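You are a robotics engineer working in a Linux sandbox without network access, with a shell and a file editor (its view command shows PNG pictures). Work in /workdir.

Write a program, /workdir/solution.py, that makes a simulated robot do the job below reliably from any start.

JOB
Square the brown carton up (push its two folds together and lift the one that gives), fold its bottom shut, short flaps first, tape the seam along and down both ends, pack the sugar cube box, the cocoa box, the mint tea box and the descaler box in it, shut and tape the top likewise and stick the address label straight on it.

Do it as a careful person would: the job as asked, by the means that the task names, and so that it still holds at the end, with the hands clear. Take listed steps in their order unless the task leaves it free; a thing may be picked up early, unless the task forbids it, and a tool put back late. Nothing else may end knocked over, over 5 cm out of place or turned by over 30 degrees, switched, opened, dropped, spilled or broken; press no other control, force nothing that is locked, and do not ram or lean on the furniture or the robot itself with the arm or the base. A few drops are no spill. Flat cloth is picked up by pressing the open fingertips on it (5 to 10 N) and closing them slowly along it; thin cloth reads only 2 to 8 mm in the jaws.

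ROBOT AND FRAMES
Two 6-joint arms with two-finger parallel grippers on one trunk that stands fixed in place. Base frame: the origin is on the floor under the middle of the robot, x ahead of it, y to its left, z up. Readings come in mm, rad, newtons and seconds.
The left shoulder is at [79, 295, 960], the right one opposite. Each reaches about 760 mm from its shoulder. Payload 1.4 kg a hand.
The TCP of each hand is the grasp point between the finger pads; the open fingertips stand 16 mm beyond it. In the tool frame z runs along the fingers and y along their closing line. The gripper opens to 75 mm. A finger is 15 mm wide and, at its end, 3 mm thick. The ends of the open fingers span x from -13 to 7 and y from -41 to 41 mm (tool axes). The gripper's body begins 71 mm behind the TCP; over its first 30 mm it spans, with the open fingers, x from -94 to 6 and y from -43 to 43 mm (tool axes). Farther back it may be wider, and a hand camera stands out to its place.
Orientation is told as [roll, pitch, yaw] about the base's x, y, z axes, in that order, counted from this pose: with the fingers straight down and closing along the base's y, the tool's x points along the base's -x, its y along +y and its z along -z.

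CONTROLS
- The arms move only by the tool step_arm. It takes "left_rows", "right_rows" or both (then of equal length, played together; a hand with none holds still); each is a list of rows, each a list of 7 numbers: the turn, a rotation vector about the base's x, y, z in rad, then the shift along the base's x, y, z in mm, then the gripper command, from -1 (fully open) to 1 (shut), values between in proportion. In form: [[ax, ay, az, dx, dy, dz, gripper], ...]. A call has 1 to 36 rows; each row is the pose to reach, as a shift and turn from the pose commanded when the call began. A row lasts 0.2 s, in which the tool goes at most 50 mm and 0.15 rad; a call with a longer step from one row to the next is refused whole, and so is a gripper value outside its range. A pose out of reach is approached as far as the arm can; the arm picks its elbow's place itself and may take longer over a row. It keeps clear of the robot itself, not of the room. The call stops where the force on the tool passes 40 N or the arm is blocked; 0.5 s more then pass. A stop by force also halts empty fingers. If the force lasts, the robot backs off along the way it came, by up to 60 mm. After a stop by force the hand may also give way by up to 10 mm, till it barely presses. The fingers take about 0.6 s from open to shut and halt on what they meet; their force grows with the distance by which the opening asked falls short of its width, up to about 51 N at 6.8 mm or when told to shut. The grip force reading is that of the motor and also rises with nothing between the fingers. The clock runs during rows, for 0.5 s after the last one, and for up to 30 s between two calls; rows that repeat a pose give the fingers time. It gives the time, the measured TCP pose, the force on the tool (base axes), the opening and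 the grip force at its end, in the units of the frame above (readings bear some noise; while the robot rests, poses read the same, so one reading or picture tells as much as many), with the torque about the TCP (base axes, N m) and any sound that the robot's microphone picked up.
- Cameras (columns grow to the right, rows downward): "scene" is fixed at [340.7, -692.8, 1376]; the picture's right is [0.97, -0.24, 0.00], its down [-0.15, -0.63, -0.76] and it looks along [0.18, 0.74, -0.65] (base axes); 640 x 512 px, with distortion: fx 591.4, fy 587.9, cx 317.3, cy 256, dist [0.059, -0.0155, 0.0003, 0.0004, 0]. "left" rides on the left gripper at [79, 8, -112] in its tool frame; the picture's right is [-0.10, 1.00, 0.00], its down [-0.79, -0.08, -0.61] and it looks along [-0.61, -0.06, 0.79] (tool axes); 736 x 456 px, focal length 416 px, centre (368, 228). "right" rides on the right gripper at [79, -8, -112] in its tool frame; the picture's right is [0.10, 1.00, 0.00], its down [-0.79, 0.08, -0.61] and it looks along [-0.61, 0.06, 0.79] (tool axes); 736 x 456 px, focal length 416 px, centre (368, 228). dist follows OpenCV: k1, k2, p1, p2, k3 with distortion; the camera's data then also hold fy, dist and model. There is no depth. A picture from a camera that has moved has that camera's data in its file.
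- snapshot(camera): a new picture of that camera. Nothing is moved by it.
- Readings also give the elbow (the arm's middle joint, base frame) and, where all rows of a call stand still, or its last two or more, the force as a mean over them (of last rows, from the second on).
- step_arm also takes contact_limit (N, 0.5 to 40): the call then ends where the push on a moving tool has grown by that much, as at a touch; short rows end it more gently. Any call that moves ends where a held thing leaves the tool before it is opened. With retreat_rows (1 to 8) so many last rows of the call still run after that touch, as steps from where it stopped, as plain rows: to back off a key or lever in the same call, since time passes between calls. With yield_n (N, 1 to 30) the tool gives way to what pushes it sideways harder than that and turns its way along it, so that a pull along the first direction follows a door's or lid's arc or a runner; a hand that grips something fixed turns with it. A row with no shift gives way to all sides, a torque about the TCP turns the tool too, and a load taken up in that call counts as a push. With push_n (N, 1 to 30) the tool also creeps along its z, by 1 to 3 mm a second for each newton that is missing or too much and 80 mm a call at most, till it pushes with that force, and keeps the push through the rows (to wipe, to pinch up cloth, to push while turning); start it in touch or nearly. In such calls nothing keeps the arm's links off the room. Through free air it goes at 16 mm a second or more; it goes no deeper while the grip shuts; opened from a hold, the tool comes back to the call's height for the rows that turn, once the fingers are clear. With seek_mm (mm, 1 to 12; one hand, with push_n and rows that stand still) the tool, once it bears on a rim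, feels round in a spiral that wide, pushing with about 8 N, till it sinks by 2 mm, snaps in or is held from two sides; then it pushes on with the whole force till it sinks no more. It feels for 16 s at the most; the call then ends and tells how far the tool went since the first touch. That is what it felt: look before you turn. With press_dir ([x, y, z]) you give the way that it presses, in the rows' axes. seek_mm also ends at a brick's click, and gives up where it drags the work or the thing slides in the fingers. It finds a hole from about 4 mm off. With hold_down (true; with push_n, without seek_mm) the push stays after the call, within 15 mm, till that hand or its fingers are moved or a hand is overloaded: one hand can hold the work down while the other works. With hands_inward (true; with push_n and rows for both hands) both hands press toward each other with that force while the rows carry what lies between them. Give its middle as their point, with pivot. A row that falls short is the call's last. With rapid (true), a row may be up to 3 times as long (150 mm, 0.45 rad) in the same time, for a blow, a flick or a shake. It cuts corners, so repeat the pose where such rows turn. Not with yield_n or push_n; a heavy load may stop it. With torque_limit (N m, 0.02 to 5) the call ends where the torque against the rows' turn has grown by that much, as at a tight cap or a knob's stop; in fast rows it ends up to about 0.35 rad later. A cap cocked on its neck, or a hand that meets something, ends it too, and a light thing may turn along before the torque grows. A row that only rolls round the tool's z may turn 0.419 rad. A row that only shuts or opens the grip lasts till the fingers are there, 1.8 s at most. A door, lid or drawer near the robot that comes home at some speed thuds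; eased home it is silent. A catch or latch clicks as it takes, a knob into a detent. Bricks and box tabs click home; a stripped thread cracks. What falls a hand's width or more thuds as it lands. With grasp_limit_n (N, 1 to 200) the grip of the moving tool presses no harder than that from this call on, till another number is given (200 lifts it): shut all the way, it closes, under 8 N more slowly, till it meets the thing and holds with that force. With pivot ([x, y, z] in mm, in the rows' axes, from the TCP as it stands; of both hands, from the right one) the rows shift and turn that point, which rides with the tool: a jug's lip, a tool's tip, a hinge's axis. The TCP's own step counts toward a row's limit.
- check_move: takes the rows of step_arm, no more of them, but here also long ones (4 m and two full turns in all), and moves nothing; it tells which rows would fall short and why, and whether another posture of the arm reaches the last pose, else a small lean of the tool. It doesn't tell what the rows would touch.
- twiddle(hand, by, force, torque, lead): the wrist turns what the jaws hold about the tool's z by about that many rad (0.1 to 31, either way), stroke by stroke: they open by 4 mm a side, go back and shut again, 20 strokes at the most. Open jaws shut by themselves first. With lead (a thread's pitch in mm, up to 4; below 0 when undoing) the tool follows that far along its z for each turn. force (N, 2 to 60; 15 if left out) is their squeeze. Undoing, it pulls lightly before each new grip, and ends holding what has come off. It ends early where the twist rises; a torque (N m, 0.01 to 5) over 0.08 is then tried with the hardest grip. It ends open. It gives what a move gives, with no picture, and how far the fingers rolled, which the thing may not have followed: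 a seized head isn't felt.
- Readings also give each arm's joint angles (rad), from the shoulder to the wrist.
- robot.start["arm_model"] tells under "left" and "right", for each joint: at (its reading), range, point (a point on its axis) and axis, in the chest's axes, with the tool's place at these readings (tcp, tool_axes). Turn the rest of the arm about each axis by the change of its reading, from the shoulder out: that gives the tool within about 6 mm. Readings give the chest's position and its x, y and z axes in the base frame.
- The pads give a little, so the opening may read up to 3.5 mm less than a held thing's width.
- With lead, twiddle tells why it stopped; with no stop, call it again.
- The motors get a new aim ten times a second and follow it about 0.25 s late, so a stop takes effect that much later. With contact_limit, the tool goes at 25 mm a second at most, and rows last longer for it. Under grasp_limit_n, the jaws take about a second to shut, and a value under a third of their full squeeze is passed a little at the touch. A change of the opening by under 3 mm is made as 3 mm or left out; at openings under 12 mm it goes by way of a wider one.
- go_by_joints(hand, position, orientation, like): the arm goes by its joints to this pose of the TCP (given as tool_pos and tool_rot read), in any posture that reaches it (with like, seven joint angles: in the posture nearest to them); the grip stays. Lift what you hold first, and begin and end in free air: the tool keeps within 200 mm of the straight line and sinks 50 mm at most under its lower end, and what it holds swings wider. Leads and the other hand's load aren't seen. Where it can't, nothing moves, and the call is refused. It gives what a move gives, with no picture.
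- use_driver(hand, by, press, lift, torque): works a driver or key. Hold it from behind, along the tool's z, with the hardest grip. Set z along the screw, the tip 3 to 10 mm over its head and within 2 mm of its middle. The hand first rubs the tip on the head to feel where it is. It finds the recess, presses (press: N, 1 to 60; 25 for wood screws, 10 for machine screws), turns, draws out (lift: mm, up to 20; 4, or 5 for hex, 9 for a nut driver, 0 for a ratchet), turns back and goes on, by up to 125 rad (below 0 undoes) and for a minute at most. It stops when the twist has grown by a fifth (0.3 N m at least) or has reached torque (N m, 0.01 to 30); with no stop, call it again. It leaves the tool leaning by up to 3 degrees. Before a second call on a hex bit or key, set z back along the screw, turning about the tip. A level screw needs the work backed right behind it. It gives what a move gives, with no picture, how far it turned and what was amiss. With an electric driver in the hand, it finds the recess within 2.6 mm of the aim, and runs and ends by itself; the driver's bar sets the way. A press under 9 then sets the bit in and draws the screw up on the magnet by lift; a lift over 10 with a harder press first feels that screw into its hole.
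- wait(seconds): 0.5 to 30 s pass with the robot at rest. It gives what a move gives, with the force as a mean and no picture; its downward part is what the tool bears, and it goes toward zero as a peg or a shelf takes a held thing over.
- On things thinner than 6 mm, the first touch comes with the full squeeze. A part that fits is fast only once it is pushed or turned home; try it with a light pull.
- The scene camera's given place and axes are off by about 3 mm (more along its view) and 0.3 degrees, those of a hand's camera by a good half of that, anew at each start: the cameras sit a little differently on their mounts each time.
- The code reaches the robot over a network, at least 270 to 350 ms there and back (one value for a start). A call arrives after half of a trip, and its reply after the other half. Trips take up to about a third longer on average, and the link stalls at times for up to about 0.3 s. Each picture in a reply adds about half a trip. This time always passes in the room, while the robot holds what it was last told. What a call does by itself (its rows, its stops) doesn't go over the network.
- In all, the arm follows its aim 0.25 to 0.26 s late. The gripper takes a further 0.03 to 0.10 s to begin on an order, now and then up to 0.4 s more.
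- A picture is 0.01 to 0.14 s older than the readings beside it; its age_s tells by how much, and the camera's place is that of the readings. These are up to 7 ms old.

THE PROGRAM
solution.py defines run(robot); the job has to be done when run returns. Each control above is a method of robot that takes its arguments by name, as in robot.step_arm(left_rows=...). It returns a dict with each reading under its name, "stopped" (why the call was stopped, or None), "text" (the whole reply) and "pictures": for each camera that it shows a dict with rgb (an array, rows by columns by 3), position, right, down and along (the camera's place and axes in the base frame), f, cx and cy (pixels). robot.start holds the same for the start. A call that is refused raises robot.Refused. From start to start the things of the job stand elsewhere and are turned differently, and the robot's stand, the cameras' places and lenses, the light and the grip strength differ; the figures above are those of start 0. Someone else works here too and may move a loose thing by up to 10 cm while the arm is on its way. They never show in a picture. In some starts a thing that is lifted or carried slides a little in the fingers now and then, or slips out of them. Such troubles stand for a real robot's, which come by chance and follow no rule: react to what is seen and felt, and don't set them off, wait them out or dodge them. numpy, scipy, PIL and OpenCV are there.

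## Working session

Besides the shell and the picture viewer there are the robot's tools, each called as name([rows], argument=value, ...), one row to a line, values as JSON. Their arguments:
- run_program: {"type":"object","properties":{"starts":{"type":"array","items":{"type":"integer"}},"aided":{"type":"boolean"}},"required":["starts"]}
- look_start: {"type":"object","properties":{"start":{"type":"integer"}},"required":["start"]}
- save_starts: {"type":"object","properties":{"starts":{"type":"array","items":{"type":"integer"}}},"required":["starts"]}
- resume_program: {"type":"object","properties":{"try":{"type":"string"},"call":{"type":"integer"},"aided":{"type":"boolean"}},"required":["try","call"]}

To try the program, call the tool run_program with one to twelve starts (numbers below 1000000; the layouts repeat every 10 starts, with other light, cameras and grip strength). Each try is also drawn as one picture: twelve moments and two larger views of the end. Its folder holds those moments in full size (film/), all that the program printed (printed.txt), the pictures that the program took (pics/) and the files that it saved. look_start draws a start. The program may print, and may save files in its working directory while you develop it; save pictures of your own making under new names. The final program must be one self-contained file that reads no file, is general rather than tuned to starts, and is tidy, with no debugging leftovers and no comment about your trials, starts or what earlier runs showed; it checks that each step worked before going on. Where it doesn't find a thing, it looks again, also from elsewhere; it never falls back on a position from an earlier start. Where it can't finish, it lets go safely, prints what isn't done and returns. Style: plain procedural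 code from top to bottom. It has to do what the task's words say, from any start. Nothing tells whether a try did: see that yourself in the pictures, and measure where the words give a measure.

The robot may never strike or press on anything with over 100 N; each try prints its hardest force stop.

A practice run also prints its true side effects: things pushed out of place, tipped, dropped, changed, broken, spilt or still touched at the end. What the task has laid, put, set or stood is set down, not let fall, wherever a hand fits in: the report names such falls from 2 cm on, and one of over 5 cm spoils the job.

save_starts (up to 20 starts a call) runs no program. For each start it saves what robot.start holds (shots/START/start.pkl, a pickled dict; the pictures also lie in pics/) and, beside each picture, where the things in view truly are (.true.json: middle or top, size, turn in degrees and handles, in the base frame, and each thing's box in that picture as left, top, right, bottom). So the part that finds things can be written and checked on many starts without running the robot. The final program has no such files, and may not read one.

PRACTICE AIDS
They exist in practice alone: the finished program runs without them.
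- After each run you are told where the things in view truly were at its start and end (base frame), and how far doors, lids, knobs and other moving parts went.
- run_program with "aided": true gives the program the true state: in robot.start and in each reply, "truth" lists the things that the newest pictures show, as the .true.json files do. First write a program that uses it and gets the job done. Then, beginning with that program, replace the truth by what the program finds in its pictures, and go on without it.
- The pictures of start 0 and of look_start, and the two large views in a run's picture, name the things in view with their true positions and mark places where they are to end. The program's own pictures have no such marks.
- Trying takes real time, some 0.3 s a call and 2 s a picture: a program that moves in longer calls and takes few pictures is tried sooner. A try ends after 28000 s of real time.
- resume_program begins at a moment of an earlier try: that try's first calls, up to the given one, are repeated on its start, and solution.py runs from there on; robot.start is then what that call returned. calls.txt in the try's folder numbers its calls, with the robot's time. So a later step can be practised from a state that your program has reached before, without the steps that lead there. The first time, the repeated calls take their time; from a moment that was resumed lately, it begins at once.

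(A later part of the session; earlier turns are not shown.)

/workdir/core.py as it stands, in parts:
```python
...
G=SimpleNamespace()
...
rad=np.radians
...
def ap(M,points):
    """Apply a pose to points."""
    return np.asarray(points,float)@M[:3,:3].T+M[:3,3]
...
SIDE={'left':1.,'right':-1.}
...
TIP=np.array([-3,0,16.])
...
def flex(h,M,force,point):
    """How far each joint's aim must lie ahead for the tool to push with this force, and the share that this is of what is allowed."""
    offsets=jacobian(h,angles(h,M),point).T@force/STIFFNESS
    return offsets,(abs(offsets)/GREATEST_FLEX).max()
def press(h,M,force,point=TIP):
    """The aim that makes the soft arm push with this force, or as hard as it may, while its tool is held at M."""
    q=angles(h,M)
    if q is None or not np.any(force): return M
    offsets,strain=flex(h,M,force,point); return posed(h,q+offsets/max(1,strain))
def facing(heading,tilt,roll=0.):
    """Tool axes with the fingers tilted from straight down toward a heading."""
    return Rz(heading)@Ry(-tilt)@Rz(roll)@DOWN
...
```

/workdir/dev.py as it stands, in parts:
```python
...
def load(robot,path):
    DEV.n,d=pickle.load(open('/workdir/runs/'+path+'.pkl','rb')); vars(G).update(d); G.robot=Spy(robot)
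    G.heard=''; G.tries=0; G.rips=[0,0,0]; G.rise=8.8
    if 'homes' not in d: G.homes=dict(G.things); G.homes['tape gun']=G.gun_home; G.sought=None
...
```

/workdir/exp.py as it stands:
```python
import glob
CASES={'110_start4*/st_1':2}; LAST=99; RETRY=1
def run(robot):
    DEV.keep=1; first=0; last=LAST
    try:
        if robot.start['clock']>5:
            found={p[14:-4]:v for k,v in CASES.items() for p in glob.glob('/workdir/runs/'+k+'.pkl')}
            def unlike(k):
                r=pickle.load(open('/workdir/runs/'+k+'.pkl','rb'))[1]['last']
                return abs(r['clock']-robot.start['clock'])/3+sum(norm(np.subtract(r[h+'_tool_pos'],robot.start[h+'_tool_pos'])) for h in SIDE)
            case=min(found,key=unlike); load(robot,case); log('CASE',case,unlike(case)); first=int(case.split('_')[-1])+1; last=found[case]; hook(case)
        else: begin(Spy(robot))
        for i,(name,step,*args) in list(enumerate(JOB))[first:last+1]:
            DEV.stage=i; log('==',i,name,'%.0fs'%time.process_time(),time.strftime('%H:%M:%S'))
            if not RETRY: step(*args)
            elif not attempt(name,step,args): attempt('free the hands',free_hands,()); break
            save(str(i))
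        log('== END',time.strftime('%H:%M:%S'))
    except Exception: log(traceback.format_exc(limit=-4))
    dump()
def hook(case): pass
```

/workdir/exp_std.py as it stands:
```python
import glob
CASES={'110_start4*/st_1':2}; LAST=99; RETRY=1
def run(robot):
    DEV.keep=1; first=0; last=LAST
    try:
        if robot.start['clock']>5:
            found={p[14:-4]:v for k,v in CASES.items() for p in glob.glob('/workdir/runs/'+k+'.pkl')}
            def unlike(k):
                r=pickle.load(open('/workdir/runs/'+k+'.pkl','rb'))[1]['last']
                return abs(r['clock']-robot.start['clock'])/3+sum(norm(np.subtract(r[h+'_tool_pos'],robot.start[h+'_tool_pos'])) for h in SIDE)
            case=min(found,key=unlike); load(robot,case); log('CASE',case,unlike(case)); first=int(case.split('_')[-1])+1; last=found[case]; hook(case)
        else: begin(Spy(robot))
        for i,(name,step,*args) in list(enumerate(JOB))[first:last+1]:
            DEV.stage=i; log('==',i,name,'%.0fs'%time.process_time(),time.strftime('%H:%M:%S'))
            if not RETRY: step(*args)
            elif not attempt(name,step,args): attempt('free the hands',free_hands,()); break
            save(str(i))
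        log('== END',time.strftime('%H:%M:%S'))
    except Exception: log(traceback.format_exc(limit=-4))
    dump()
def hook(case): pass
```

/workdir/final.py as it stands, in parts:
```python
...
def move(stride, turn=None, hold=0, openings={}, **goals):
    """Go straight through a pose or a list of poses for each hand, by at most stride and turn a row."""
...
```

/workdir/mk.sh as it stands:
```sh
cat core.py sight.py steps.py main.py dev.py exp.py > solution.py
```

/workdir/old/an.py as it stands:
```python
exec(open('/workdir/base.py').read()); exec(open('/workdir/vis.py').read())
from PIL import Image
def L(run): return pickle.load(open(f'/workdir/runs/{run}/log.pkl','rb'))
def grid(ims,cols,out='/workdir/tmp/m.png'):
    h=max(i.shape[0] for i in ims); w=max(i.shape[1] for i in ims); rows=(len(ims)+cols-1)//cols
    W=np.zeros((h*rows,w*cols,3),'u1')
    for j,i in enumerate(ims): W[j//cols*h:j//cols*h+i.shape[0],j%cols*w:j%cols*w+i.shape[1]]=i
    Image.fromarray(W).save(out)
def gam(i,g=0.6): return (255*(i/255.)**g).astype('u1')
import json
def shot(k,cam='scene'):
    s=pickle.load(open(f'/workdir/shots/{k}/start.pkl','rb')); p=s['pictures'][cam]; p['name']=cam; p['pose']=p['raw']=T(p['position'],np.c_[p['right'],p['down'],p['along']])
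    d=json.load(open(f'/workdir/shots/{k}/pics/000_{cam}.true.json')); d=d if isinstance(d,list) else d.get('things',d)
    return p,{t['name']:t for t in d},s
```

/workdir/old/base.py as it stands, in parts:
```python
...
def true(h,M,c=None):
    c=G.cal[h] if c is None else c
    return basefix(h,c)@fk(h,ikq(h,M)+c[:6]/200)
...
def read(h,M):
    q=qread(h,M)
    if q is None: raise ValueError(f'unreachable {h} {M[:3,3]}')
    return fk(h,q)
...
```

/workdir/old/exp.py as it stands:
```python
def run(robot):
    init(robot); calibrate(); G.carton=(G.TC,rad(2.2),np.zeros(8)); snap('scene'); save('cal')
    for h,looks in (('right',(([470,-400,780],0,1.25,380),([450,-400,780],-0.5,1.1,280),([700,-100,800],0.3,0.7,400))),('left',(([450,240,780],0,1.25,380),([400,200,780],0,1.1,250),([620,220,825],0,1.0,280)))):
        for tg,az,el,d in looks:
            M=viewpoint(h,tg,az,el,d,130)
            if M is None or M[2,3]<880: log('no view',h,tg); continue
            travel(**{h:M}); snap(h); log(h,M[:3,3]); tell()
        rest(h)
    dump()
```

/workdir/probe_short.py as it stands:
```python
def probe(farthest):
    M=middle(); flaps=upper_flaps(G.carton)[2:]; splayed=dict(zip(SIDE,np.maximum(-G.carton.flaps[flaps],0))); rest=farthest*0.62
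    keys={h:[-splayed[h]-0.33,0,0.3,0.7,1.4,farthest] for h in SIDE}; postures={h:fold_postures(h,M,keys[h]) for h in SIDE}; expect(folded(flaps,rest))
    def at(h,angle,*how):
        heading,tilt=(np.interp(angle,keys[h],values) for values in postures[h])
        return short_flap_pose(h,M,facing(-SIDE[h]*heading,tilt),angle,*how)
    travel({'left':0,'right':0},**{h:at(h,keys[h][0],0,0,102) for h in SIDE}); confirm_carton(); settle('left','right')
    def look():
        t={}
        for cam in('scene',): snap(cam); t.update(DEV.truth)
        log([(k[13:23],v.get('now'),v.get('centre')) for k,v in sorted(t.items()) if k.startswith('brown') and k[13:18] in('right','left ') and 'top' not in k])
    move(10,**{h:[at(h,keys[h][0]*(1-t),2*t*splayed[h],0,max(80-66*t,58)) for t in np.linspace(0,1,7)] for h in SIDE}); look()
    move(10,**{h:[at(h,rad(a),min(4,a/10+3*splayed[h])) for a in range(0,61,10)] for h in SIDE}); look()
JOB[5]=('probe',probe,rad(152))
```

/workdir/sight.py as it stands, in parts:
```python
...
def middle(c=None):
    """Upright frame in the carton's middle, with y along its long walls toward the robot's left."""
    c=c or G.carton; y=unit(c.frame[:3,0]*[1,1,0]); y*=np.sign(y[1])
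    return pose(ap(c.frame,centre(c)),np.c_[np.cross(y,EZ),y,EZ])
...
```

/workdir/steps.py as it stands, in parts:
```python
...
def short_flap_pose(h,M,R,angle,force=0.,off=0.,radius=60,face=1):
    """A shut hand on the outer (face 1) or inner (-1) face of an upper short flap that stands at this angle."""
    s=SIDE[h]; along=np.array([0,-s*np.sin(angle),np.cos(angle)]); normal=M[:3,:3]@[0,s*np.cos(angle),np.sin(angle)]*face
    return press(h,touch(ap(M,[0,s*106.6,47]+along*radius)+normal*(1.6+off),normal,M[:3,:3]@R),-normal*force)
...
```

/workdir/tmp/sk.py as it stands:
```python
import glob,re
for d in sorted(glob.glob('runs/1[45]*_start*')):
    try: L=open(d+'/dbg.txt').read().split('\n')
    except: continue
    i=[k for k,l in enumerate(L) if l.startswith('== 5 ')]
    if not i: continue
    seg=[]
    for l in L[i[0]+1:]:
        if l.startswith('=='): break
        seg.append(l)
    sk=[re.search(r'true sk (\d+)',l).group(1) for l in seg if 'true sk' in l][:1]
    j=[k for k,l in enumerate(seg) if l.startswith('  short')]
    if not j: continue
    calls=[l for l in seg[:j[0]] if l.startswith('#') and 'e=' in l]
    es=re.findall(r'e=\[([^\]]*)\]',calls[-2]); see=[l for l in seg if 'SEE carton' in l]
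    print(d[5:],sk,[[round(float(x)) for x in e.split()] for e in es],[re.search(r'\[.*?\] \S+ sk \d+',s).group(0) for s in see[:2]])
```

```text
truly, at the start (base frame, mm): brown carton middle [405.0, -56.0, 752.0], turned -90.0 degrees; sugar cube box middle [310.0, 144.0, 768.0], turned 0.0 degrees; brown carton inside top [360.0, -56.0, 828.0], turned -90.0 degrees; cocoa box middle [310.0, 244.0, 770.0], turned 0.0 degrees; mint tea box middle [435.0, 144.0, 770.0], turned 0.0 degrees; descaler box middle [435.0, 244.0, 765.0], turned 0.0 degrees; address label middle [564.0, 169.0, 825.0], turned -90.0 degrees; brown carton front bottom flap middle [316.0, -56.0, 752.0], turned to 0.0 degrees (shut 90.0, open 0.0); brown carton left bottom flap middle [320.0, -26.0, 758.0], turned to 0.0 degrees (shut 90.0, open 0.0); brown carton back bottom flap middle [316.0, -206.0, 761.0], turned to 0.0 degrees (shut 90.0, open 0.0); brown carton left wall middle [405.0, -26.0, 758.0], turned to 2.0 degrees (shut 90.0, open 0.0); brown carton back wall middle [405.0, -206.0, 761.0], turned to 178.0 degrees (shut 90.0, open 0.0); brown carton right bottom flap middle [320.0, -236.0, 754.0], turned to -0.0 degrees (shut 90.0, open 0.0); brown carton right wall middle [405.0, -236.0, 754.0], turned to 2.0 degrees (shut 90.0, open 0.0); brown carton left top flap middle [490.0, -26.0, 758.0], turned to 0.0 degrees (shut 90.0, open 0.0); brown carton front top flap middle [494.0, -56.0, 752.0], turned to 0.0 degrees (shut 90.0, open 0.0)
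truly, at the end (base frame, mm): brown carton middle [543.0, -63.0, 802.0], turned -44.0 degrees; address label middle [470.0, -141.0, 855.0], turned -133.0 degrees; teal t-shirt middle [388.0, 492.0, 799.0], its own corners (two of the hem, then the upper outer ends) [[395.0, 400.0, 758.0], [370.0, 503.0, 757.0], [511.0, 412.0, 767.0], [328.0, 425.0, 756.0]], the middle of its top edge [419.0, 601.0, 759.0], 12% lying open; kit crate middle [410.0, 501.0, 792.0], turned 0.0 degrees; red tape gun middle [430.0, -431.0, 779.0], turned -1.0 degrees; brown carton back wall middle [438.0, -175.0, 802.0], turned to 90.8 degrees (shut 90.0, open 0.0); brown carton back top flap middle [465.0, -147.0, 853.0], turned to 90.0 degrees (shut 90.0, open 0.0)
truly, parts that move: brown carton front bottom flap turns from 90 (shut) to 0 (open) degrees: 0 at the start, -1.1 to 90.5 on the way, 90 at the end; brown carton left bottom flap turns from 90 (shut) to 0 (open) degrees: 0 at the start, 0 to 162.1 on the way, 89.7 at the end; brown carton back bottom flap turns from 90 (shut) to 0 (open) degrees: 0 at the start, -1.1 to 90.6 on the way, 90 at the end; brown carton left wall turns from 90 (shut) to 0 (open) degrees: 2 at the start, 2 to 135 on the way, 89.2 at the end; brown carton back wall turns from 90 (shut) to 0 (open) degrees: 178 at the start, 45 to 178 on the way, 90.8 at the end; brown carton right bottom flap turns from 90 (shut) to 0 (open) degrees: -0 at the start, -0 to 165.4 on the way, 89.7 at the end; brown carton right wall turns from 90 (shut) to 0 (open) degrees: 2 at the start, 2 to 135 on the way, 89.2 at the end; brown carton left top flap turns from 90 (shut) to 0 (open) degrees: 0 at the start, -116.7 to 132.1 on the way, 89.8 at the end

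start 128: the program ran to its end; ended at 1907 s after 724 calls; force stops 0; side effects: none; picture: runs/175_start128/film.png
truly, at the start (base frame, mm): brown carton middle [417.0, -5.0, 752.0], turned -76.0 degrees; sugar cube box middle [326.0, 263.0, 768.0], turned -11.0 degrees; brown carton inside top [374.0, -16.0, 828.0], turned -76.0 degrees; cocoa box middle [288.0, 351.0, 770.0], turned 13.0 degrees; mint tea box middle [460.0, 238.0, 770.0], turned 13.0 degrees; descaler box middle [415.0, 369.0, 765.0], turned -14.0 degrees; address label middle [554.0, 250.0, 825.0], turned -87.0 degrees; brown carton left bottom flap middle [327.0, 3.0, 758.0], turned to 0.0 degrees (shut 90.0, open 0.0); brown carton front bottom flap middle [331.0, -27.0, 752.0], turned to 0.0 degrees (shut 90.0, open 0.0); brown carton left wall middle [410.0, 24.0, 758.0], turned to 2.0 degrees (shut 90.0, open 0.0); brown carton back bottom flap middle [368.0, -172.0, 761.0], turned to 0.0 degrees (shut 90.0, open 0.0); brown carton left top flap middle [492.0, 45.0, 758.0], turned to 0.0 degrees (shut 90.0, open 0.0); brown carton right bottom flap middle [379.0, -200.0, 754.0], turned to -0.0 degrees (shut 90.0, open 0.0); brown carton front top flap middle [503.0, 17.0, 752.0], turned to 0.0 degrees (shut 90.0, open 0.0); brown carton back wall middle [454.0, -150.0, 761.0], turned to 178.0 degrees (shut 90.0, open 0.0); brown carton right wall middle [461.0, -180.0, 754.0], turned to 2.0 degrees (shut 90.0, open 0.0)
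truly, at the end (base frame, mm): brown carton middle [554.0, -36.0, 802.0], turned -38.0 degrees; address label middle [484.0, -128.0, 855.0], turned -128.0 degrees; teal t-shirt middle [388.0, 592.0, 799.0], its own corners (two of the hem, then the upper outer ends) [[395.0, 500.0, 758.0], [370.0, 603.0, 757.0], [512.0, 512.0, 767.0], [328.0, 525.0, 756.0]], the middle of its top edge [419.0, 701.0, 759.0], 12% lying open; kit crate middle [410.0, 601.0, 792.0], turned 0.0 degrees; red tape gun middle [433.0, -355.0, 779.0], turned -2.0 degrees
truly, parts that move: brown carton left bottom flap turns from 90 (shut) to 0 (open) degrees: 0 at the start, 0 to 165.1 on the way, 89.7 at the end; brown carton front bottom flap turns from 90 (shut) to 0 (open) degrees: 0 at the start, -1.7 to 90.6 on the way, 90 at the end; brown carton left wall turns from 90 (shut) to 0 (open) degrees: 2 at the start, 2 to 135 on the way, 89.2 at the end; brown carton back bottom flap turns from 90 (shut) to 0 (open) degrees: 0 at the start, 0 to 90.6 on the way, 90 at the end; brown carton left top flap turns from 90 (shut) to 0 (open) degrees: 0 at the start, -120.8 to 132.1 on the way, 89.8 at the end; brown carton right bottom flap turns from 90 (shut) to 0 (open) degrees: -0 at the start, -0 to 162.4 on the way, 89.7 at the end; brown carton front top flap turns from 90 (shut) to 0 (open) degrees: 0 at the start, -0.2 to 90.3 on the way, 90 at the end; brown carton back wall turns from 90 (shut) to 0 (open) degrees: 178 at the start, 45 to 178 on the way, 90.8 at the end
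Could not pack the sugar cube box: the sugar cube box is not where it was.
```

```bash
cd /workdir && grep -v -e fold_lean -e "best of" -e locate runs/175_start113/dbg.txt | awk '/== 4/,0' | cut -c1-230 | grep -v "^#1[01]" | head -60; python3 tmp/sk.py | tail -0; sed -i 's/1\[45\]\*/17[5-9]/' tmp/sk.py; python3 tmp/sk.py
```

```text
== 4 turn the bottom up 36s 18:06:48
  shove [462.1 -91.2] [485. -90.] [95.7 90. ]
  route right 1 6 lack 0 
#120 t=326 R [ 468.2 -242.   846.9] e=[ 1.4 -0.3  1.3] F=[ 0.1 -1.2  3.8] w=0.0; 
  carton ['scene'] [-0.2  7.4] [-0.6  0. ] seen 0.34 agree 0.86 doubt 0.6 cover 21367
  SEE carton [462. -84. 828.] 95 sk 90 [0 0 0 0 0 0 0 0] err [ 2.   4.8 -0.5] -0.5 true sk 92 [0 0 0 0 0 0 0 0] tilt 0
#122 t=328 L [438.9  43.4 833.7] e=[-0.2  2.5 -2. ] F=[-3.7  3.5  1.3] w=0.0; R [ 466.2 -225.3  845.5] e=[ 1.1 -0.5 -0.1] F=[ 3.7 -1.7  0.1] w=0.0; 
#123 t=330 L [438.9  41.  834.7] e=[-0.1  0.2 -0.9] F=[-2.1  2.9 -0.7] w=0.0; 
#124 t=333 L [438.   24.9 841.2] e=[  3.7  26.8 -20.5] F=[-0.6  6.5 -0.3] w=0.0; R [ 457.7 -209.3  845. ] e=[ 12.7 -20.1  -5. ] F=[ 2.1 -6.1 -0.3] w=0.0; 
#125 t=336 L [470.   24.9 841.7] e=[  3.2  26.3 -17.5] F=[-1.1  5.1  0.6] w=0.0; R [ 471.6 -210.   846.3] e=[ 12.9 -23.2  -4.7] F=[-0.8 -6.1  1.3] w=0.0; 
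#126 t=339 L [476.1  59.  836.8] e=[ 0.5 -1.9 -0.5] F=[ 2.8 -1.9 -0.4] w=0.0; R [ 476.7 -241.2  847.4] e=[ 2.  -0.9  1.9] F=[-6.   3.9  1.4] w=0.0; 
#127 t=343 L [ 238.   535.5 1008.4] e=[-0.3 -1.4  1.4] F=[ 0.4 -2.1 -3.1] w=0.0; 
  route right 1 6 lack 0 
#128 t=350 R [ 120.4 -564.2 1008. ] e=[ 0.1 -1.8  0.6] F=[ 0.2 -1.4 -2. ] w=0.0; 
  carton ['scene'] [-0.2 -3.5] [ 0.9 -0.4] seen 0.96 agree 0.96 doubt 0.2 cover 69494
  SEE carton [485. -94. 828.] 91 sk 90 [0 0 0 0 0 0 0 0]
  route left 1 32 lack 3 (beyond the boxes gap 13 at 1.8)
#130 t=360 L [459.8  51.2 875.7] e=[-0.5  0.1  1.5] F=[-3.2  2.2  2.2] w=36.0; 
#131 t=366 R [ 464.5 -239.7  875.2] e=[-0.5  0.1  1.1] F=[ 0.1 -2.3  1.9] w=36.0; 
  carton ['scene'] [0.5 0.6] [-0.1  0. ] seen 0.24 agree 1.00 doubt 0.6 cover 16126
  SEE carton [485. -93. 828.] 91 sk 90 [0 0 0 0 0 0 0 0] err [ 2.3  0.7 -0.4] -0.3 true sk 89 [0 0 0 0 0 0 0 0] tilt 0
#133 t=368 L [460.1  37.9 875.8] e=[-0.5 -1.2  1.6] F=[-3.   1.   2.5] w=36.0; R [ 465.2 -228.3  874.3] e=[ 0.4 -0.5  0.2] F=[ 0.1 -0.3  1.5] w=36.0; 
#134 t=369 L [460.8  38.1 874.5] e=[ 0.3 -1.   0.3] F=[-1.   0.8  1.6] w=36.0; 
#135 t=370 L [461.7  32.1 874.2] e=[ 1.1  1.  -0. ] F=[-1.4  1.1  2.2] w=36.0; R [ 463.4 -220.1  873.4] e=[-1.4 -0.2 -0.8] F=[ 0.8 -1.4  1.4] w=36.0; 
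#136 t=372 L [455.7  27.8 874.2] e=[13.2 17.3 -4.3] F=[-1.4  8.8  0.5] w=36.0; R [ 460.3 -215.7  872. ] e=[  7.8 -15.1  -2.1] F=[ 0.9 -6.8  0.1] w=35.9; 
  clamp 208.60393413392575
#137 t=380 L [477.5  98.9 950.1] e=[ 8.7 13.8 29.3] F=[-2.   5.4  0.7] w=36.0; R [ 484.7 -143.7  948.4] e=[ 14.6 -17.   29. ] F=[-4.  -4.   0.8] w=36.0; 
#138 t=382 L [475.4  99.3 920.5] e=[ 4.7 14.2 -0.3] F=[-6.   2.4  1.7] w=36.0; R [ 481.8 -143.6  919.7] e=[  9.9 -17.    0.2] F=[-0.5 -4.6 -0.9] w=36.0; 
#139 t=385 L [474.6  99.5 894.2] e=[ 3.8 14.5 -0.6] F=[-2.4  6.2  1.6] w=36.0; R [ 480.3 -143.7  894.7] e=[  8.5 -17.1   1.4] F=[-1.7 -5.   2. ] w=36.1; 
#140 t=386 L [476.6 104.2 889.7] e=[-4.  -0.9 -4.1] F=[-4.3 -2.9  2.7] w=36.0; R [ 481.4 -147.4  893.8] e=[ 1.1 -2.2  0.2] F=[-2.4  1.3  1.3] w=36.0; 
#141 t=388 L [479.2 119.2 916.1] e=[-1.3  0.1 -3.7] F=[-0.9 -0.9 -1.8] w=36.0; R [ 481.8 -160.7  917.7] e=[ 1.5 -1.5 -1.9] F=[-0.6  0.  -2.1] w=36.0; 
#142 t=394 L [ 236.3  535.8 1007.3] e=[-2.  -1.2  0.3] F=[1.5 1.2 1.2] w=36.0; 
#143 t=398 R [ 121.8 -566.7 1008.1] e=[ 1.5 -4.4  0.7] F=[ 1.6 -2.2  1.7] w=36.0; 
  carton ['scene'] [-1.8  1.7] [ 4.6 -5.4  0.4  0.  -0.4 -2.7] seen 1.00 agree 0.95 doubt 0.5 cover 67943
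  carton ['scene'] [-2.4 69.9] [ 3.1 18.3] seen 1.00 agree 0.38 doubt 0.5 cover 47551
  SEE carton [433. -25. 877.] 95 sk 84 [ 0 -3  0  0  0  0  0  0]
SAVED 4 call 144
== 5 fold the short bottom flaps 46s 18:07:54
  postures left [array([1.2, 0.3]), array([1.3, 0.3]), array([1.3, 0.3]), array([1.3, 0.8]), array([1.3, 0.8]), array([1.3, 0.2])]
  postures right [array([1.2, 0.3]), array([1.3, 0.2]), array([1.3, 0.2]), array([1.3, 0.8]), array([1.3, 0.8]), array([1.3, 0.2])]
#145 t=404 L [ 415.7  134.4 1029. ] e=[-1.9  1.2 -1.4] F=[-4.5  2.2 -3.2] w=0.0; 
#146 t=410 R [ 445.5 -186.8 1028.5] e=[1.9 1.6 0.1] F=[-7.2 -1.1 -4. ] w=0.0; 
  carton ['scene'] [-0.  -0.1] [ 0.  -0.   0.  -1.7 -0.   0. ] seen 0.75 agree 0.95 doubt 0.4 cover 58015
  SEE carton [433. -26. 877.] 95 sk 84 [ 0 -3 -2  0  0  0  0  0] err [ 1.4 -1.1  0.7] 0.2 true sk 85 [0 0 0 0 0 0 0 0] tilt 0
#148 t=412 L [ 417.9  132.2 1029.7] e=[ 0.3 -1.1 -0.6] F=[-1.9  0.3 -1.3] w=0.0; R [ 444.5 -187.6 1028.3] e=[ 0.9  0.7 -0. ] F=[-2.8 -1.  -2.5] w=0.0; 
#149 t=415 L [420.2 101.3 995.6] e=[-0.9  1.3 -0.4] F=[-4.8  2.4 -3.2] w=0.0; R [ 441.5 -149.8  998.6] e=[-0.2 -0.   1.9] F=[-4.7 -1.9 -3.8] w=0.0; 
#150 t=420 L [427.4  59.5 971.1] e=[12.1 18.  16.6] F=[-1.4  7.2  6.9] w=0.0; R [ 429.1 -124.3  949.5] e=[  4.  -32.1  -7.4] F=[ -3.7 -10.    1.3] w=0.0; 
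#151 t=427 L [447.5  51.2 951.5] e=[ 36.2 -34.6  73.7] F=[-4.1  1.6 19.2] w=0.0; R [ 442.3 -121.5  928.9] e=[13.5 12.4 47.8] F=[-3.8 -2.8 17. ] w=0.0; 
  short [array([24.3, 67.9, 60.6]), array([  3.8, -90.5,  37. ])]
TROUBLE a short flap has not gone down [('fold_short', 1075)]
#152 t=428 L [447.8  49.8 952.8] e=[ 13.8 -14.3  30. ] F=[-3.   2.  11.2] w=0.0; R [ 439.4 -123.2  932.9] e=[-4.3 -2.7  3.4] F=[-7.  -4.7  1.8] w=0.0; ['left hand out of reach, approached as far as the arm can: row 5 (row 5: the a
#154 t=430 R [ 436.7 -124.2  935.3] e=[-2.9 -1.   2.4] F=[-5.3 -3.2 -0.4] w=0.0; 
#155 t=432 L [425.9  76.4 956. ] e=[-16.2  18.5 -41. ] F=[-4.6  3.5  1.1] w=0.0; 
#156 t=433 L [420.3  81.8 961.1] e=[-20.7  22.2 -44.7] F=[-7.1  4.4 -1.9] w=0.0; 
#157 t=434 L [420.7  81.5 961. ] e=[-20.3  21.9 -44.8] F=[-5.9  3.8 -2. ] w=0.0; 
#158 t=435 L [420.3  81.8 961.1] e=[-20.7  22.2 -44.7] F=[-5.9  3.8 -2.1] w=0.0; 
#159 t=436 R [ 437.9 -129.   978.6] e=[-0.7  0.6  1.2] F=[-2.7  0.5 -2.1] w=0.0; 
#160 t=438 R [ 436.5 -132.8 1004.7] e=[-1.8  0.6  0.5] F=[-7.3 -2.9 -5. ] w=0.0; 
#161 t=439 R [ 436.9 -132.6 1004.7] e=[-1.3  0.8  0.5] F=[-5.6 -2.4 -3.3] w=0.0; 
#162 t=440 R [ 436.9 -132.6 1004.7] e=[-1.3  0.8  0.5] F=[-5.3 -2.  -2.9] w=0.0; 
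175_start110 ['87'] [[10, 9, 11], [10, -10, 10]] ['[432. -21. 877.] 92 sk 88', '[432. -21. 877.] 92 sk 88']
175_start111 ['89'] [[8, 9, 10], [10, -9, 7]] ['[418. -23. 877.] 90 sk 89', '[418. -27. 877.] 90 sk 88']
175_start112 ['91'] [[9, 16, 7], [11, -10, 11]] ['[435.  -7. 877.] 90 sk 91', '[435.  -8. 877.] 89 sk 90']
175_start113 ['85'] [[12, 18, 17], [4, -32, -7]] ['[433. -26. 877.] 95 sk 84', '[461. -11. 877.] 103 sk 78']
175_start114 ['89'] [[8, 14, 8], [8, -11, 8]] ['[422. -22. 877.] 91 sk 89', '[421. -23. 877.] 92 sk 88']
175_start115 ['87'] [[8, 9, 11], [10, -8, 13]] ['[444. -34. 877.] 92 sk 87', '[445. -31. 877.] 92 sk 88']
175_start116 ['89'] [[11, 12, 12], [9, -14, 10]] ['[434. -20. 877.] 91 sk 89', '[435. -20. 877.] 91 sk 89']
175_start117 ['87'] [[13, 12, 9], [9, -11, 5]] ['[452. -36. 877.] 92 sk 87', '[451. -37. 877.] 92 sk 88']
175_start118 ['87'] [[6, 8, 12], [6, -8, 8]] ['[403. -21. 877.] 92 sk 88', '[402. -20. 877.] 92 sk 88']
175_start119 ['89'] [[8, 10, 10], [13, -10, 10]] ['[432. -24. 877.] 90 sk 89', '[431. -25. 877.] 91 sk 89']
175_start124 ['87'] [[9, 9, 11], [10, -12, 6]] ['[420. -21. 877.] 91 sk 88', '[420. -22. 877.] 91 sk 87']
175_start128 ['89'] [[9, 12, 9], [9, -6, 10]] ['[405. -21. 877.] 91 sk 89', '[406. -23. 877.] 92 sk 88']
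```

View /workdir/runs/175_start113/film.png

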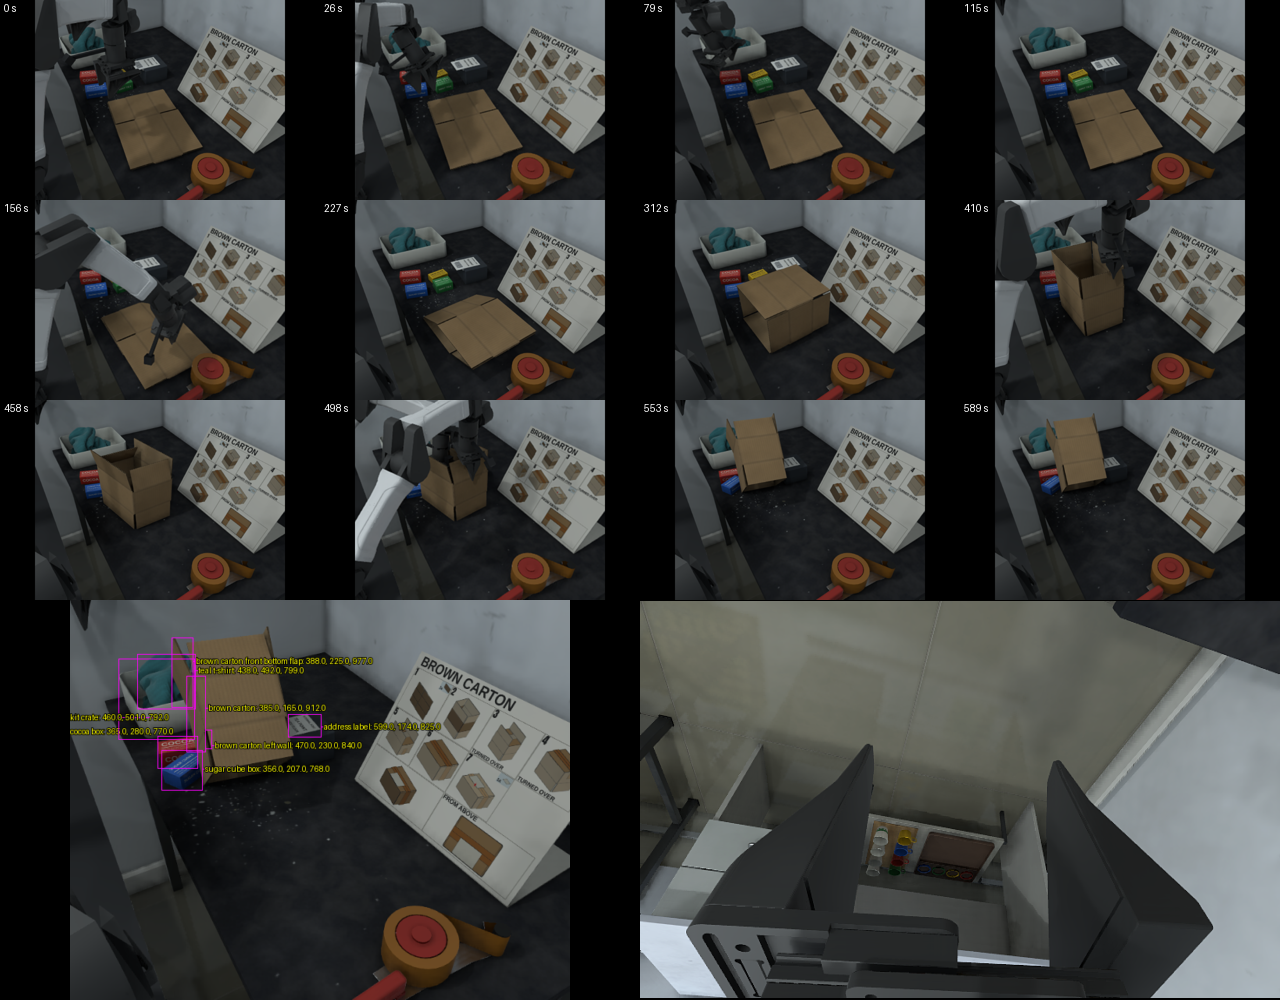

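```bash
cd /workdir && python3 - <<'E'
import json,glob
seen={}
for f in glob.glob('shots/20*/pics/*.true.json')[:12]:
    d=json.load(open(f)); d=d if isinstance(d,list) else d.get('things',d)
    for t in d:
        if 'carton' in t['name'] and t['name'] not in seen: seen[t['name']]=t
for k,t in seen.items(): print(k,{a:b for a,b in t.items() if a in('size',)})
E
grep -n "^def panels" -B12 -A 16 sight.py | cut -c1-240
```

```text
brown carton {'size': [210.0, 101.0, 4.0]}
brown carton inside {'size': [198.0, 138.0]}
brown carton front bottom flap {}
brown carton back bottom flap {}
brown carton left bottom flap {}
brown carton right bottom flap {}
brown carton left wall {}
brown carton back wall {}
brown carton right wall {}
brown carton left top flap {}
brown carton front top flap {}
brown carton back top flap {}
brown carton right top flap {}
25-    elif name=='label': parts=[FEEDER,LABEL]
26-    elif name=='feeder': parts=[FEEDER]
27-    else: parts=appearance(name)[1]
28-    return ap(G.things[name],parts)
29-def carton(frame,skew,flaps):
30-    """A state of the carton.
31-
32-    The frame lies in the middle of the front wall's outside, with x along that wall, y from bottom to top and z inward.
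33-    The skew is the angle between front and side wall. The flaps are front, right, back and left, first at the bottom.
34-    """
35-    return SimpleNamespace(frame=frame,skew=skew,flaps=np.array(flaps,float))
36-def centre(c): return np.array([75*np.cos(c.skew),0,CARD+75*np.sin(c.skew)])
37:def panels(c):
38-    """The four walls and eight flaps as slabs."""
39-    side=np.array([np.cos(c.skew),0,np.sin(c.skew)])*150; folds=np.array([[-105,0,CARD],[105,0,CARD]]); folds=np.r_[folds,folds[::-1]+side]
40-    slabs=np.zeros((12,8,3))
41-    for i,(a,b) in enumerate(zip(folds,np.roll(folds,-1,0))):
42-        along=unit(b-a); out=np.array([along[2],0,-along[0]]); half=47. if i%2 else 50.5
43-        slabs[i]=slab(a-EY*half,b-a,EY*2*half,out*CARD)
44-        for k,end in((i,-EY),(i+4,EY)):
45-            cos,sin=np.cos(c.flaps[k]),np.sin(c.flaps[k]); face=out*cos+end*sin
46-            slabs[4+k]=slab(a+along*3+end*half+(out-face)*CARD/2,b-a-6*along,(end*cos-out*sin)*76.3,face*CARD)
47-    return ap(c.frame,slabs)
48-def middle(c=None):
49-    """Upright frame in the carton's middle, with y along its long walls toward the robot's left."""
50-    c=c or G.carton; y=unit(c.frame[:3,0]*[1,1,0]); y*=np.sign(y[1])
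51-    return pose(ap(c.frame,centre(c)),np.c_[np.cross(y,EZ),y,EZ])
52-def placed(M,c=None):
53-    """The carton as it would be with its middle at M."""
```

```bash
cd /workdir && sed -i 's/for a in range(0,61,10)\] for h in SIDE}); look()/for a in range(0,END+1,10)] for h in SIDE}); look(); snap("right"); snap("left")/; s/^    move(10,\*\*{h:\[at(h,rad(a)/    move(7,**{h:[at(h,rad(a)/' probe_short.py && sed -i "s/k\[13:18\] in('right','left ') and 'top' not in k/'top' not in k/" probe_short.py && sed -e "s/^CASES=.*/CASES={'175_start113\/st_4':5}; LAST=99; RETRY=0; END=30/" exp_std.py > exp.py; cat probe_short.py >> exp.py; sh mk.sh; tail -5 exp.py
```

```text
        for cam in('scene',): snap(cam); t.update(DEV.truth)
        log([(k[13:23],v.get('now'),v.get('centre')) for k,v in sorted(t.items()) if k.startswith('brown') and 'top' not in k])
    move(10,**{h:[at(h,keys[h][0]*(1-t),2*t*splayed[h],0,max(80-66*t,58)) for t in np.linspace(0,1,7)] for h in SIDE}); look()
    move(7,**{h:[at(h,rad(a),min(4,a/10+3*splayed[h])) for a in range(0,END+1,10)] for h in SIDE}); look(); snap("right"); snap("left")
JOB[5]=('probe',probe,rad(152))
```

resume_program(try="175_start113", call=144, aided=true)

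```text
start 113: the program ran to its end; ended at 421 s after 11 calls; force stops 0; side effects: parcel left bottom is still touched; parcel right bottom is still touched; picture: runs/176_start113/film.png
truly, at the start (base frame, mm): brown carton middle [481.0, -40.0, 752.0], turned -99.0 degrees; sugar cube box middle [356.0, 161.0, 768.0], turned -14.0 degrees; brown carton inside top [437.0, -33.0, 828.0], turned -99.0 degrees; cocoa box middle [366.0, 269.0, 770.0], turned -18.0 degrees; mint tea box middle [470.0, 143.0, 770.0], turned -1.0 degrees; descaler box middle [480.0, 221.0, 765.0], turned 7.0 degrees; address label middle [599.0, 174.0, 825.0], turned -95.0 degrees; brown carton back bottom flap middle [370.0, -175.0, 761.0], turned to 0.0 degrees (shut 90.0, open 0.0); brown carton front bottom flap middle [393.0, -27.0, 752.0], turned to 0.0 degrees (shut 90.0, open 0.0); brown carton right bottom flap middle [370.0, -205.0, 754.0], turned to -0.0 degrees (shut 90.0, open 0.0); brown carton left bottom flap middle [401.0, 3.0, 758.0], turned to 0.0 degrees (shut 90.0, open 0.0); brown carton back wall middle [458.0, -188.0, 761.0], turned to 178.0 degrees (shut 90.0, open 0.0); brown carton right wall middle [454.0, -218.0, 754.0], turned to 2.0 degrees (shut 90.0, open 0.0); brown carton left wall middle [485.0, -10.0, 758.0], turned to 2.0 degrees (shut 90.0, open 0.0); brown carton back top flap middle [546.0, -201.0, 761.0], turned to 0.0 degrees (shut 90.0, open 0.0); brown carton right top flap middle [538.0, -231.0, 754.0], turned to -0.0 degrees (shut 90.0, open 0.0)
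truly, at the end (base frame, mm): brown carton middle [354.0, -26.0, 876.0], turned -85.0 degrees; sugar cube box middle [356.0, 161.0, 768.0], turned -14.0 degrees; cocoa box middle [366.0, 269.0, 770.0], turned -18.0 degrees; brown carton right bottom flap middle [440.0, -124.0, 960.0], turned to 13.2 degrees (shut 90.0, open 0.0); brown carton left bottom flap middle [421.0, 69.0, 960.0], turned to 15.6 degrees (shut 90.0, open 0.0); brown carton right wall middle [440.0, -133.0, 876.0], turned to 84.3 degrees (shut 90.0, open 0.0); brown carton left wall middle [422.0, 80.0, 876.0], turned to 84.3 degrees (shut 90.0, open 0.0); brown carton front bottom flap middle [354.0, -26.0, 965.0], turned to 0.0 degrees (shut 90.0, open 0.0); brown carton back bottom flap middle [508.0, -27.0, 965.0], turned to 0.0 degrees (shut 90.0, open 0.0); brown carton back wall middle [508.0, -27.0, 876.0], turned to 95.7 degrees (shut 90.0, open 0.0); brown carton right top flap middle [440.0, -133.0, 792.0], turned to -0.0 degrees (shut 90.0, open 0.0); brown carton left top flap middle [422.0, 80.0, 792.0], turned to 0.0 degrees (shut 90.0, open 0.0); brown carton front top flap middle [354.0, -26.0, 788.0], turned to 0.6 degrees (shut 90.0, open 0.0); brown carton back top flap middle [508.0, -27.0, 788.0], turned to 0.1 degrees (shut 90.0, open 0.0); label feeder middle [625.0, 171.0, 787.0], turned -95.0 degrees; red tape gun middle [479.0, -419.0, 779.0], turned 5.0 degrees
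truly, parts that move: brown carton back bottom flap turns from 90 (shut) to 0 (open) degrees: 0 at the start, 0 to 0 on the way, 0 at the end; brown carton front bottom flap turns from 90 (shut) to 0 (open) degrees: 0 at the start, 0 to 0.1 on the way, 0 at the end; brown carton right bottom flap turns from 90 (shut) to 0 (open) degrees: -0 at the start, -0 to 13.2 on the way, 13.2 at the end; brown carton left bottom flap turns from 90 (shut) to 0 (open) degrees: 0 at the start, 0 to 15.6 on the way, 15.6 at the end; brown carton back wall turns from 90 (shut) to 0 (open) degrees: 178 at the start, 45 to 178 on the way, 95.7 at the end; brown carton right wall turns from 90 (shut) to 0 (open) degrees: 2 at the start, 2 to 135 on the way, 84.3 at the end; brown carton left wall turns from 90 (shut) to 0 (open) degrees: 2 at the start, 2 to 135 on the way, 84.3 at the end; brown carton back top flap turns from 90 (shut) to 0 (open) degrees: 0 at the start, 0 to 0.1 on the way, 0.1 at the end
```

```bash
cd /workdir && grep -v -e fold_lean -e "best of" runs/176_start113/dbg.txt | cut -c1-520 | tail -7
```

```text
#149 t=412 R [ 443.  -188.  1028.7] e=[-0.7  0.3  0.3] F=[-3.8  0.  -2.6] w=0.0; 
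#150 t=415 L [419.9 100.3 997.4] e=[-1.2  0.3  1.4] F=[-7.9  5.1 -5.4] w=0.0; R [ 440.8 -150.5  999.2] e=[-0.9 -0.8  2.5] F=[-6.  -2.  -3.2] w=0.0; 
[('', None, [355.0, -24.0, 876.0]), ('back botto', 0.0, [509.0, -25.0, 965.0]), ('back wall', 95.1, [509.0, -25.0, 876.0]), ('front bott', 0.0, [355.0, -24.0, 965.0]), ('inside', None, None), ('left botto', 0.0, [424.0, 82.0, 961.0]), ('left wall', 84.9, [424.0, 82.0, 876.0]), ('right bott', 0.0, [440.0, -131.0, 961.0]), ('right wall', 84.9, [440.0, -131.0, 876.0])]
#152 t=419 L [423.5  75.7 987.2] e=[ 2.2 20.5 -3.1] F=[2.2 3.  1.4] w=0.0; R [ 434.2 -127.9  987. ] e=[  0.5 -21.4  -3.1] F=[ 2.4 -2.8  2. ] w=0.0; 
[('', None, [354.0, -26.0, 876.0]), ('back botto', 0.0, [508.0, -27.0, 965.0]), ('back wall', 95.7, [508.0, -27.0, 876.0]), ('front bott', 0.0, [354.0, -26.0, 965.0]), ('inside', None, None), ('left botto', 15.6, [421.0, 69.0, 960.0]), ('left wall', 84.3, [422.0, 80.0, 876.0]), ('right bott', 13.2, [440.0, -124.0, 960.0]), ('right wall', 84.3, [440.0, -133.0, 876.0])]
SAVED 5 call 155
== END 18:33:03
```

```bash
cd /workdir && grep -n "^def flex" -A 9 core.py | cut -c1-240; cat > tmp/t1.py <<'E'
exec(open('an.py').read())
DEV.n,s=pickle.load(open('runs/175_start113/st_4.pkl','rb')); vars(G).update(s); G.tries=0
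M=middle()
for h in SIDE:
  for tilt,a in((0.35,10),(0.35,20),(0.6,30),(0.85,40),(0.85,60),(0.85,90),(1.05,10),(1.05,30)):
    P=short_flap_pose(h,M,facing(-SIDE[h]*1.3,tilt),rad(a)); s_=SIDE[h]; n=-M[:3,:3]@[0,s_*np.cos(rad(a)),np.sin(rad(a))]
    off,strain=flex(h,P,n*6.5,TIP); Q=press(h,P,n*6.5)
    print(h,tilt,a,'strain %.2f'%strain,(ap(Q,TIP)-ap(P,TIP)).round(0),'along n %.1f'%((ap(Q,TIP)-ap(P,TIP))@n))
E
python3 tmp/t1.py
```

```text
134:def flex(h,M,force,point):
135-    """How far each joint's aim must lie ahead for the tool to push with this force, and the share that this is of what is allowed."""
136-    offsets=jacobian(h,angles(h,M),point).T@force/STIFFNESS
137-    return offsets,(abs(offsets)/GREATEST_FLEX).max()
138-def press(h,M,force,point=TIP):
139-    """The aim that makes the soft arm push with this force, or as hard as it may, while its tool is held at M."""
140-    q=angles(h,M)
141-    if q is None or not np.any(force): return M
142-    offsets,strain=flex(h,M,force,point); return posed(h,q+offsets/max(1,strain))
143-def facing(heading,tilt,roll=0.):
left 0.35 10 strain 0.42 [  4. -37.   5.] along n 35.6
left 0.35 20 strain 0.39 [  3. -34.   1.] along n 32.3
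left 0.6 30 strain 0.23 [ -4. -24.  -2.] along n 21.2
left 0.85 40 strain 0.11 [-12. -12. -11.] along n 15.4
left 0.85 60 strain 0.16 [-16.  -0. -24.] along n 20.3
left 0.85 90 strain 0.38 [-20.  18. -37.] along n 37.2
left 1.05 10 strain 0.16 [ -9. -19.   7.] along n 16.6
left 1.05 30 strain 0.12 [-13. -12.  -8.] along n 13.7
right 0.35 10 strain 0.28 [-4. 34.  2.] along n 33.3
right 0.35 20 strain 0.26 [-5. 32. -1.] along n 30.4
right 0.6 30 strain 0.19 [-11.  22.  -4.] along n 21.5
right 0.85 40 strain 0.12 [-16.  11. -11.] along n 16.8
right 0.85 60 strain 0.19 [-18.   1. -21.] along n 19.5
right 0.85 90 strain 0.31 [-18. -15. -31.] along n 31.1
right 1.05 10 strain 0.18 [-13.  19.   5.] along n 19.1
right 1.05 30 strain 0.14 [-16.  13.  -8.] along n 15.9
```

```bash
cd /workdir && python3 - <<'E'
s=open('probe_short.py').read()
i=s.index("    move(7,**{h:[at(h,rad(a)"); j=s.index("JOB[5]")
s=s[:i]+"""    for lo,hi in PARTS:
        move(7,**{h:[at(h,rad(a),min(6.5,a/3),-min(6,a/5),61) for a in range(lo,hi+1,10)] for h in SIDE}); look()
"""+s[j:]
s=s.replace("if k.startswith('brown') and 'top' not in k","if k[13:18] in('right','left ') and 'top' not in k")
open('probe_short.py','w').write(s)
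E
sed -e "s/^CASES=.*/CASES={'175_start113\/st_4':5,'160_start1005\/st_4':5}; LAST=99; RETRY=0; PARTS=[(0,20),(30,40),(50,60)]/" exp_std.py > exp.py; cat probe_short.py >> exp.py; sh mk.sh
```

```text
(no output)
```

resume_program(try="175_start113", call=144, aided=true)

```text
start 113: the program ran to its end; ended at 426 s after 14 calls; force stops 0; side effects: parcel left bottom is still touched; parcel right bottom is still touched; picture: runs/177_start113/film.png
truly, at the start (base frame, mm): brown carton middle [481.0, -40.0, 752.0], turned -99.0 degrees; sugar cube box middle [356.0, 161.0, 768.0], turned -14.0 degrees; brown carton inside top [437.0, -33.0, 828.0], turned -99.0 degrees; cocoa box middle [366.0, 269.0, 770.0], turned -18.0 degrees; mint tea box middle [470.0, 143.0, 770.0], turned -1.0 degrees; descaler box middle [480.0, 221.0, 765.0], turned 7.0 degrees; address label middle [599.0, 174.0, 825.0], turned -95.0 degrees; brown carton back bottom flap middle [370.0, -175.0, 761.0], turned to 0.0 degrees (shut 90.0, open 0.0); brown carton front bottom flap middle [393.0, -27.0, 752.0], turned to 0.0 degrees (shut 90.0, open 0.0); brown carton right bottom flap middle [370.0, -205.0, 754.0], turned to -0.0 degrees (shut 90.0, open 0.0); brown carton left bottom flap middle [401.0, 3.0, 758.0], turned to 0.0 degrees (shut 90.0, open 0.0); brown carton back wall middle [458.0, -188.0, 761.0], turned to 178.0 degrees (shut 90.0, open 0.0); brown carton right wall middle [454.0, -218.0, 754.0], turned to 2.0 degrees (shut 90.0, open 0.0); brown carton left wall middle [485.0, -10.0, 758.0], turned to 2.0 degrees (shut 90.0, open 0.0); brown carton back top flap middle [546.0, -201.0, 761.0], turned to 0.0 degrees (shut 90.0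, open 0.0); brown carton right top flap middle [538.0, -231.0, 754.0], turned to -0.0 degrees (shut 90.0, open 0.0)
truly, at the end (base frame, mm): brown carton middle [355.0, -26.0, 876.0], turned -86.0 degrees; sugar cube box middle [356.0, 161.0, 768.0], turned -14.0 degrees; cocoa box middle [366.0, 269.0, 770.0], turned -18.0 degrees; brown carton right bottom flap middle [439.0, -101.0, 942.0], turned to 59.6 degrees (shut 90.0, open 0.0); brown carton left bottom flap middle [424.0, 47.0, 944.0], turned to 57.3 degrees (shut 90.0, open 0.0); brown carton front bottom flap middle [353.0, -27.0, 965.0], turned to -3.3 degrees (shut 90.0, open 0.0); brown carton right wall middle [439.0, -134.0, 876.0], turned to 85.1 degrees (shut 90.0, open 0.0); brown carton back bottom flap middle [511.0, -29.0, 965.0], turned to -3.8 degrees (shut 90.0, open 0.0); brown carton left wall middle [425.0, 79.0, 876.0], turned to 85.1 degrees (shut 90.0, open 0.0); brown carton back wall middle [509.0, -29.0, 876.0], turned to 94.9 degrees (shut 90.0, open 0.0); brown carton right top flap middle [439.0, -134.0, 791.0], turned to -0.0 degrees (shut 90.0, open 0.0); brown carton back top flap middle [509.0, -29.0, 788.0], turned to 0.4 degrees (shut 90.0, open 0.0); brown carton front top flap middle [356.0, -26.0, 788.0], turned to 0.6 degrees (shut 90.0, open 0.0); label feeder middle [625.0, 171.0, 787.0], turned -95.0 degrees; red tape gun middle [479.0, -419.0, 779.0], turned 5.0 degrees; carton leaflet middle [784.0, -190.0, 883.0], turned -86.0 degrees
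truly, parts that move: brown carton back bottom flap turns from 90 (shut) to 0 (open) degrees: 0 at the start, -3.8 to 0 on the way, -3.8 at the end; brown carton front bottom flap turns from 90 (shut) to 0 (open) degrees: 0 at the start, -3.3 to 0 on the way, -3.3 at the end; brown carton right bottom flap turns from 90 (shut) to 0 (open) degrees: -0 at the start, -0 to 59.6 on the way, 59.6 at the end; brown carton left bottom flap turns from 90 (shut) to 0 (open) degrees: 0 at the start, 0 to 57.3 on the way, 57.3 at the end; brown carton back wall turns from 90 (shut) to 0 (open) degrees: 178 at the start, 94.9 to 178 on the way, 94.9 at the end; brown carton right wall turns from 90 (shut) to 0 (open) degrees: 2 at the start, 2 to 85.1 on the way, 85.1 at the end; brown carton left wall turns from 90 (shut) to 0 (open) degrees: 2 at the start, 2 to 85.1 on the way, 85.1 at the end; brown carton back top flap turns from 90 (shut) to 0 (open) degrees: 0 at the start, -0.1 to 0.4 on the way, 0.4 at the end
```

```bash
cd /workdir && grep -v -e fold_lean -e "best of" runs/177_start113/dbg.txt | cut -c1-320 | tail -9
```

```text
[('left botto', 0.0, [424.0, 82.0, 961.0]), ('left wall', 84.9, [424.0, 82.0, 876.0]), ('right bott', 0.0, [440.0, -131.0, 961.0]), ('right wall', 84.9, [440.0, -131.0, 876.0])]
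#153 t=420 L [427.7  61.2 996.6] e=[ 2.8 20.4 -1.2] F=[6.8 2.5 3.7] w=0.0; R [ 435.3 -115.2  994.2] e=[ -0.1 -23.1  -1.4] F=[ 2.1 -3.5  2.4] w=0.0; 
[('left botto', 23.3, [425.0, 63.0, 958.0]), ('left wall', 84.6, [425.0, 78.0, 876.0]), ('right bott', 22.5, [439.0, -120.0, 958.0]), ('right wall', 84.6, [439.0, -135.0, 876.0])]
#155 t=423 L [426.   43.5 979.2] e=[12.1  5.4 10.4] F=[5.1 0.1 4.8] w=0.0; R [432.2 -98.7 976.7] e=[10.3 -8.4  8.1] F=[ 4.  -2.2  4.3] w=0.0; 
[('left botto', 42.8, [424.0, 52.0, 951.0]), ('left wall', 84.6, [424.0, 78.0, 876.0]), ('right bott', 44.4, [439.0, -108.0, 951.0]), ('right wall', 84.6, [439.0, -135.0, 876.0])]
#157 t=425 L [427.   34.6 966.4] e=[16.6 -3.3 25.4] F=[-1.   2.6  6.3] w=0.0; R [432.1 -89.4 963.7] e=[13.8 -0.3 20.6] F=[ 2.6 -2.5  9.3] w=0.0; 
[('left botto', 57.2, [424.0, 47.0, 944.0]), ('left wall', 85.1, [425.0, 79.0, 876.0]), ('right bott', 59.6, [439.0, -101.0, 942.0]), ('right wall', 85.1, [439.0, -134.0, 876.0])]
SAVED 5 call 158
== END 18:35:14
```

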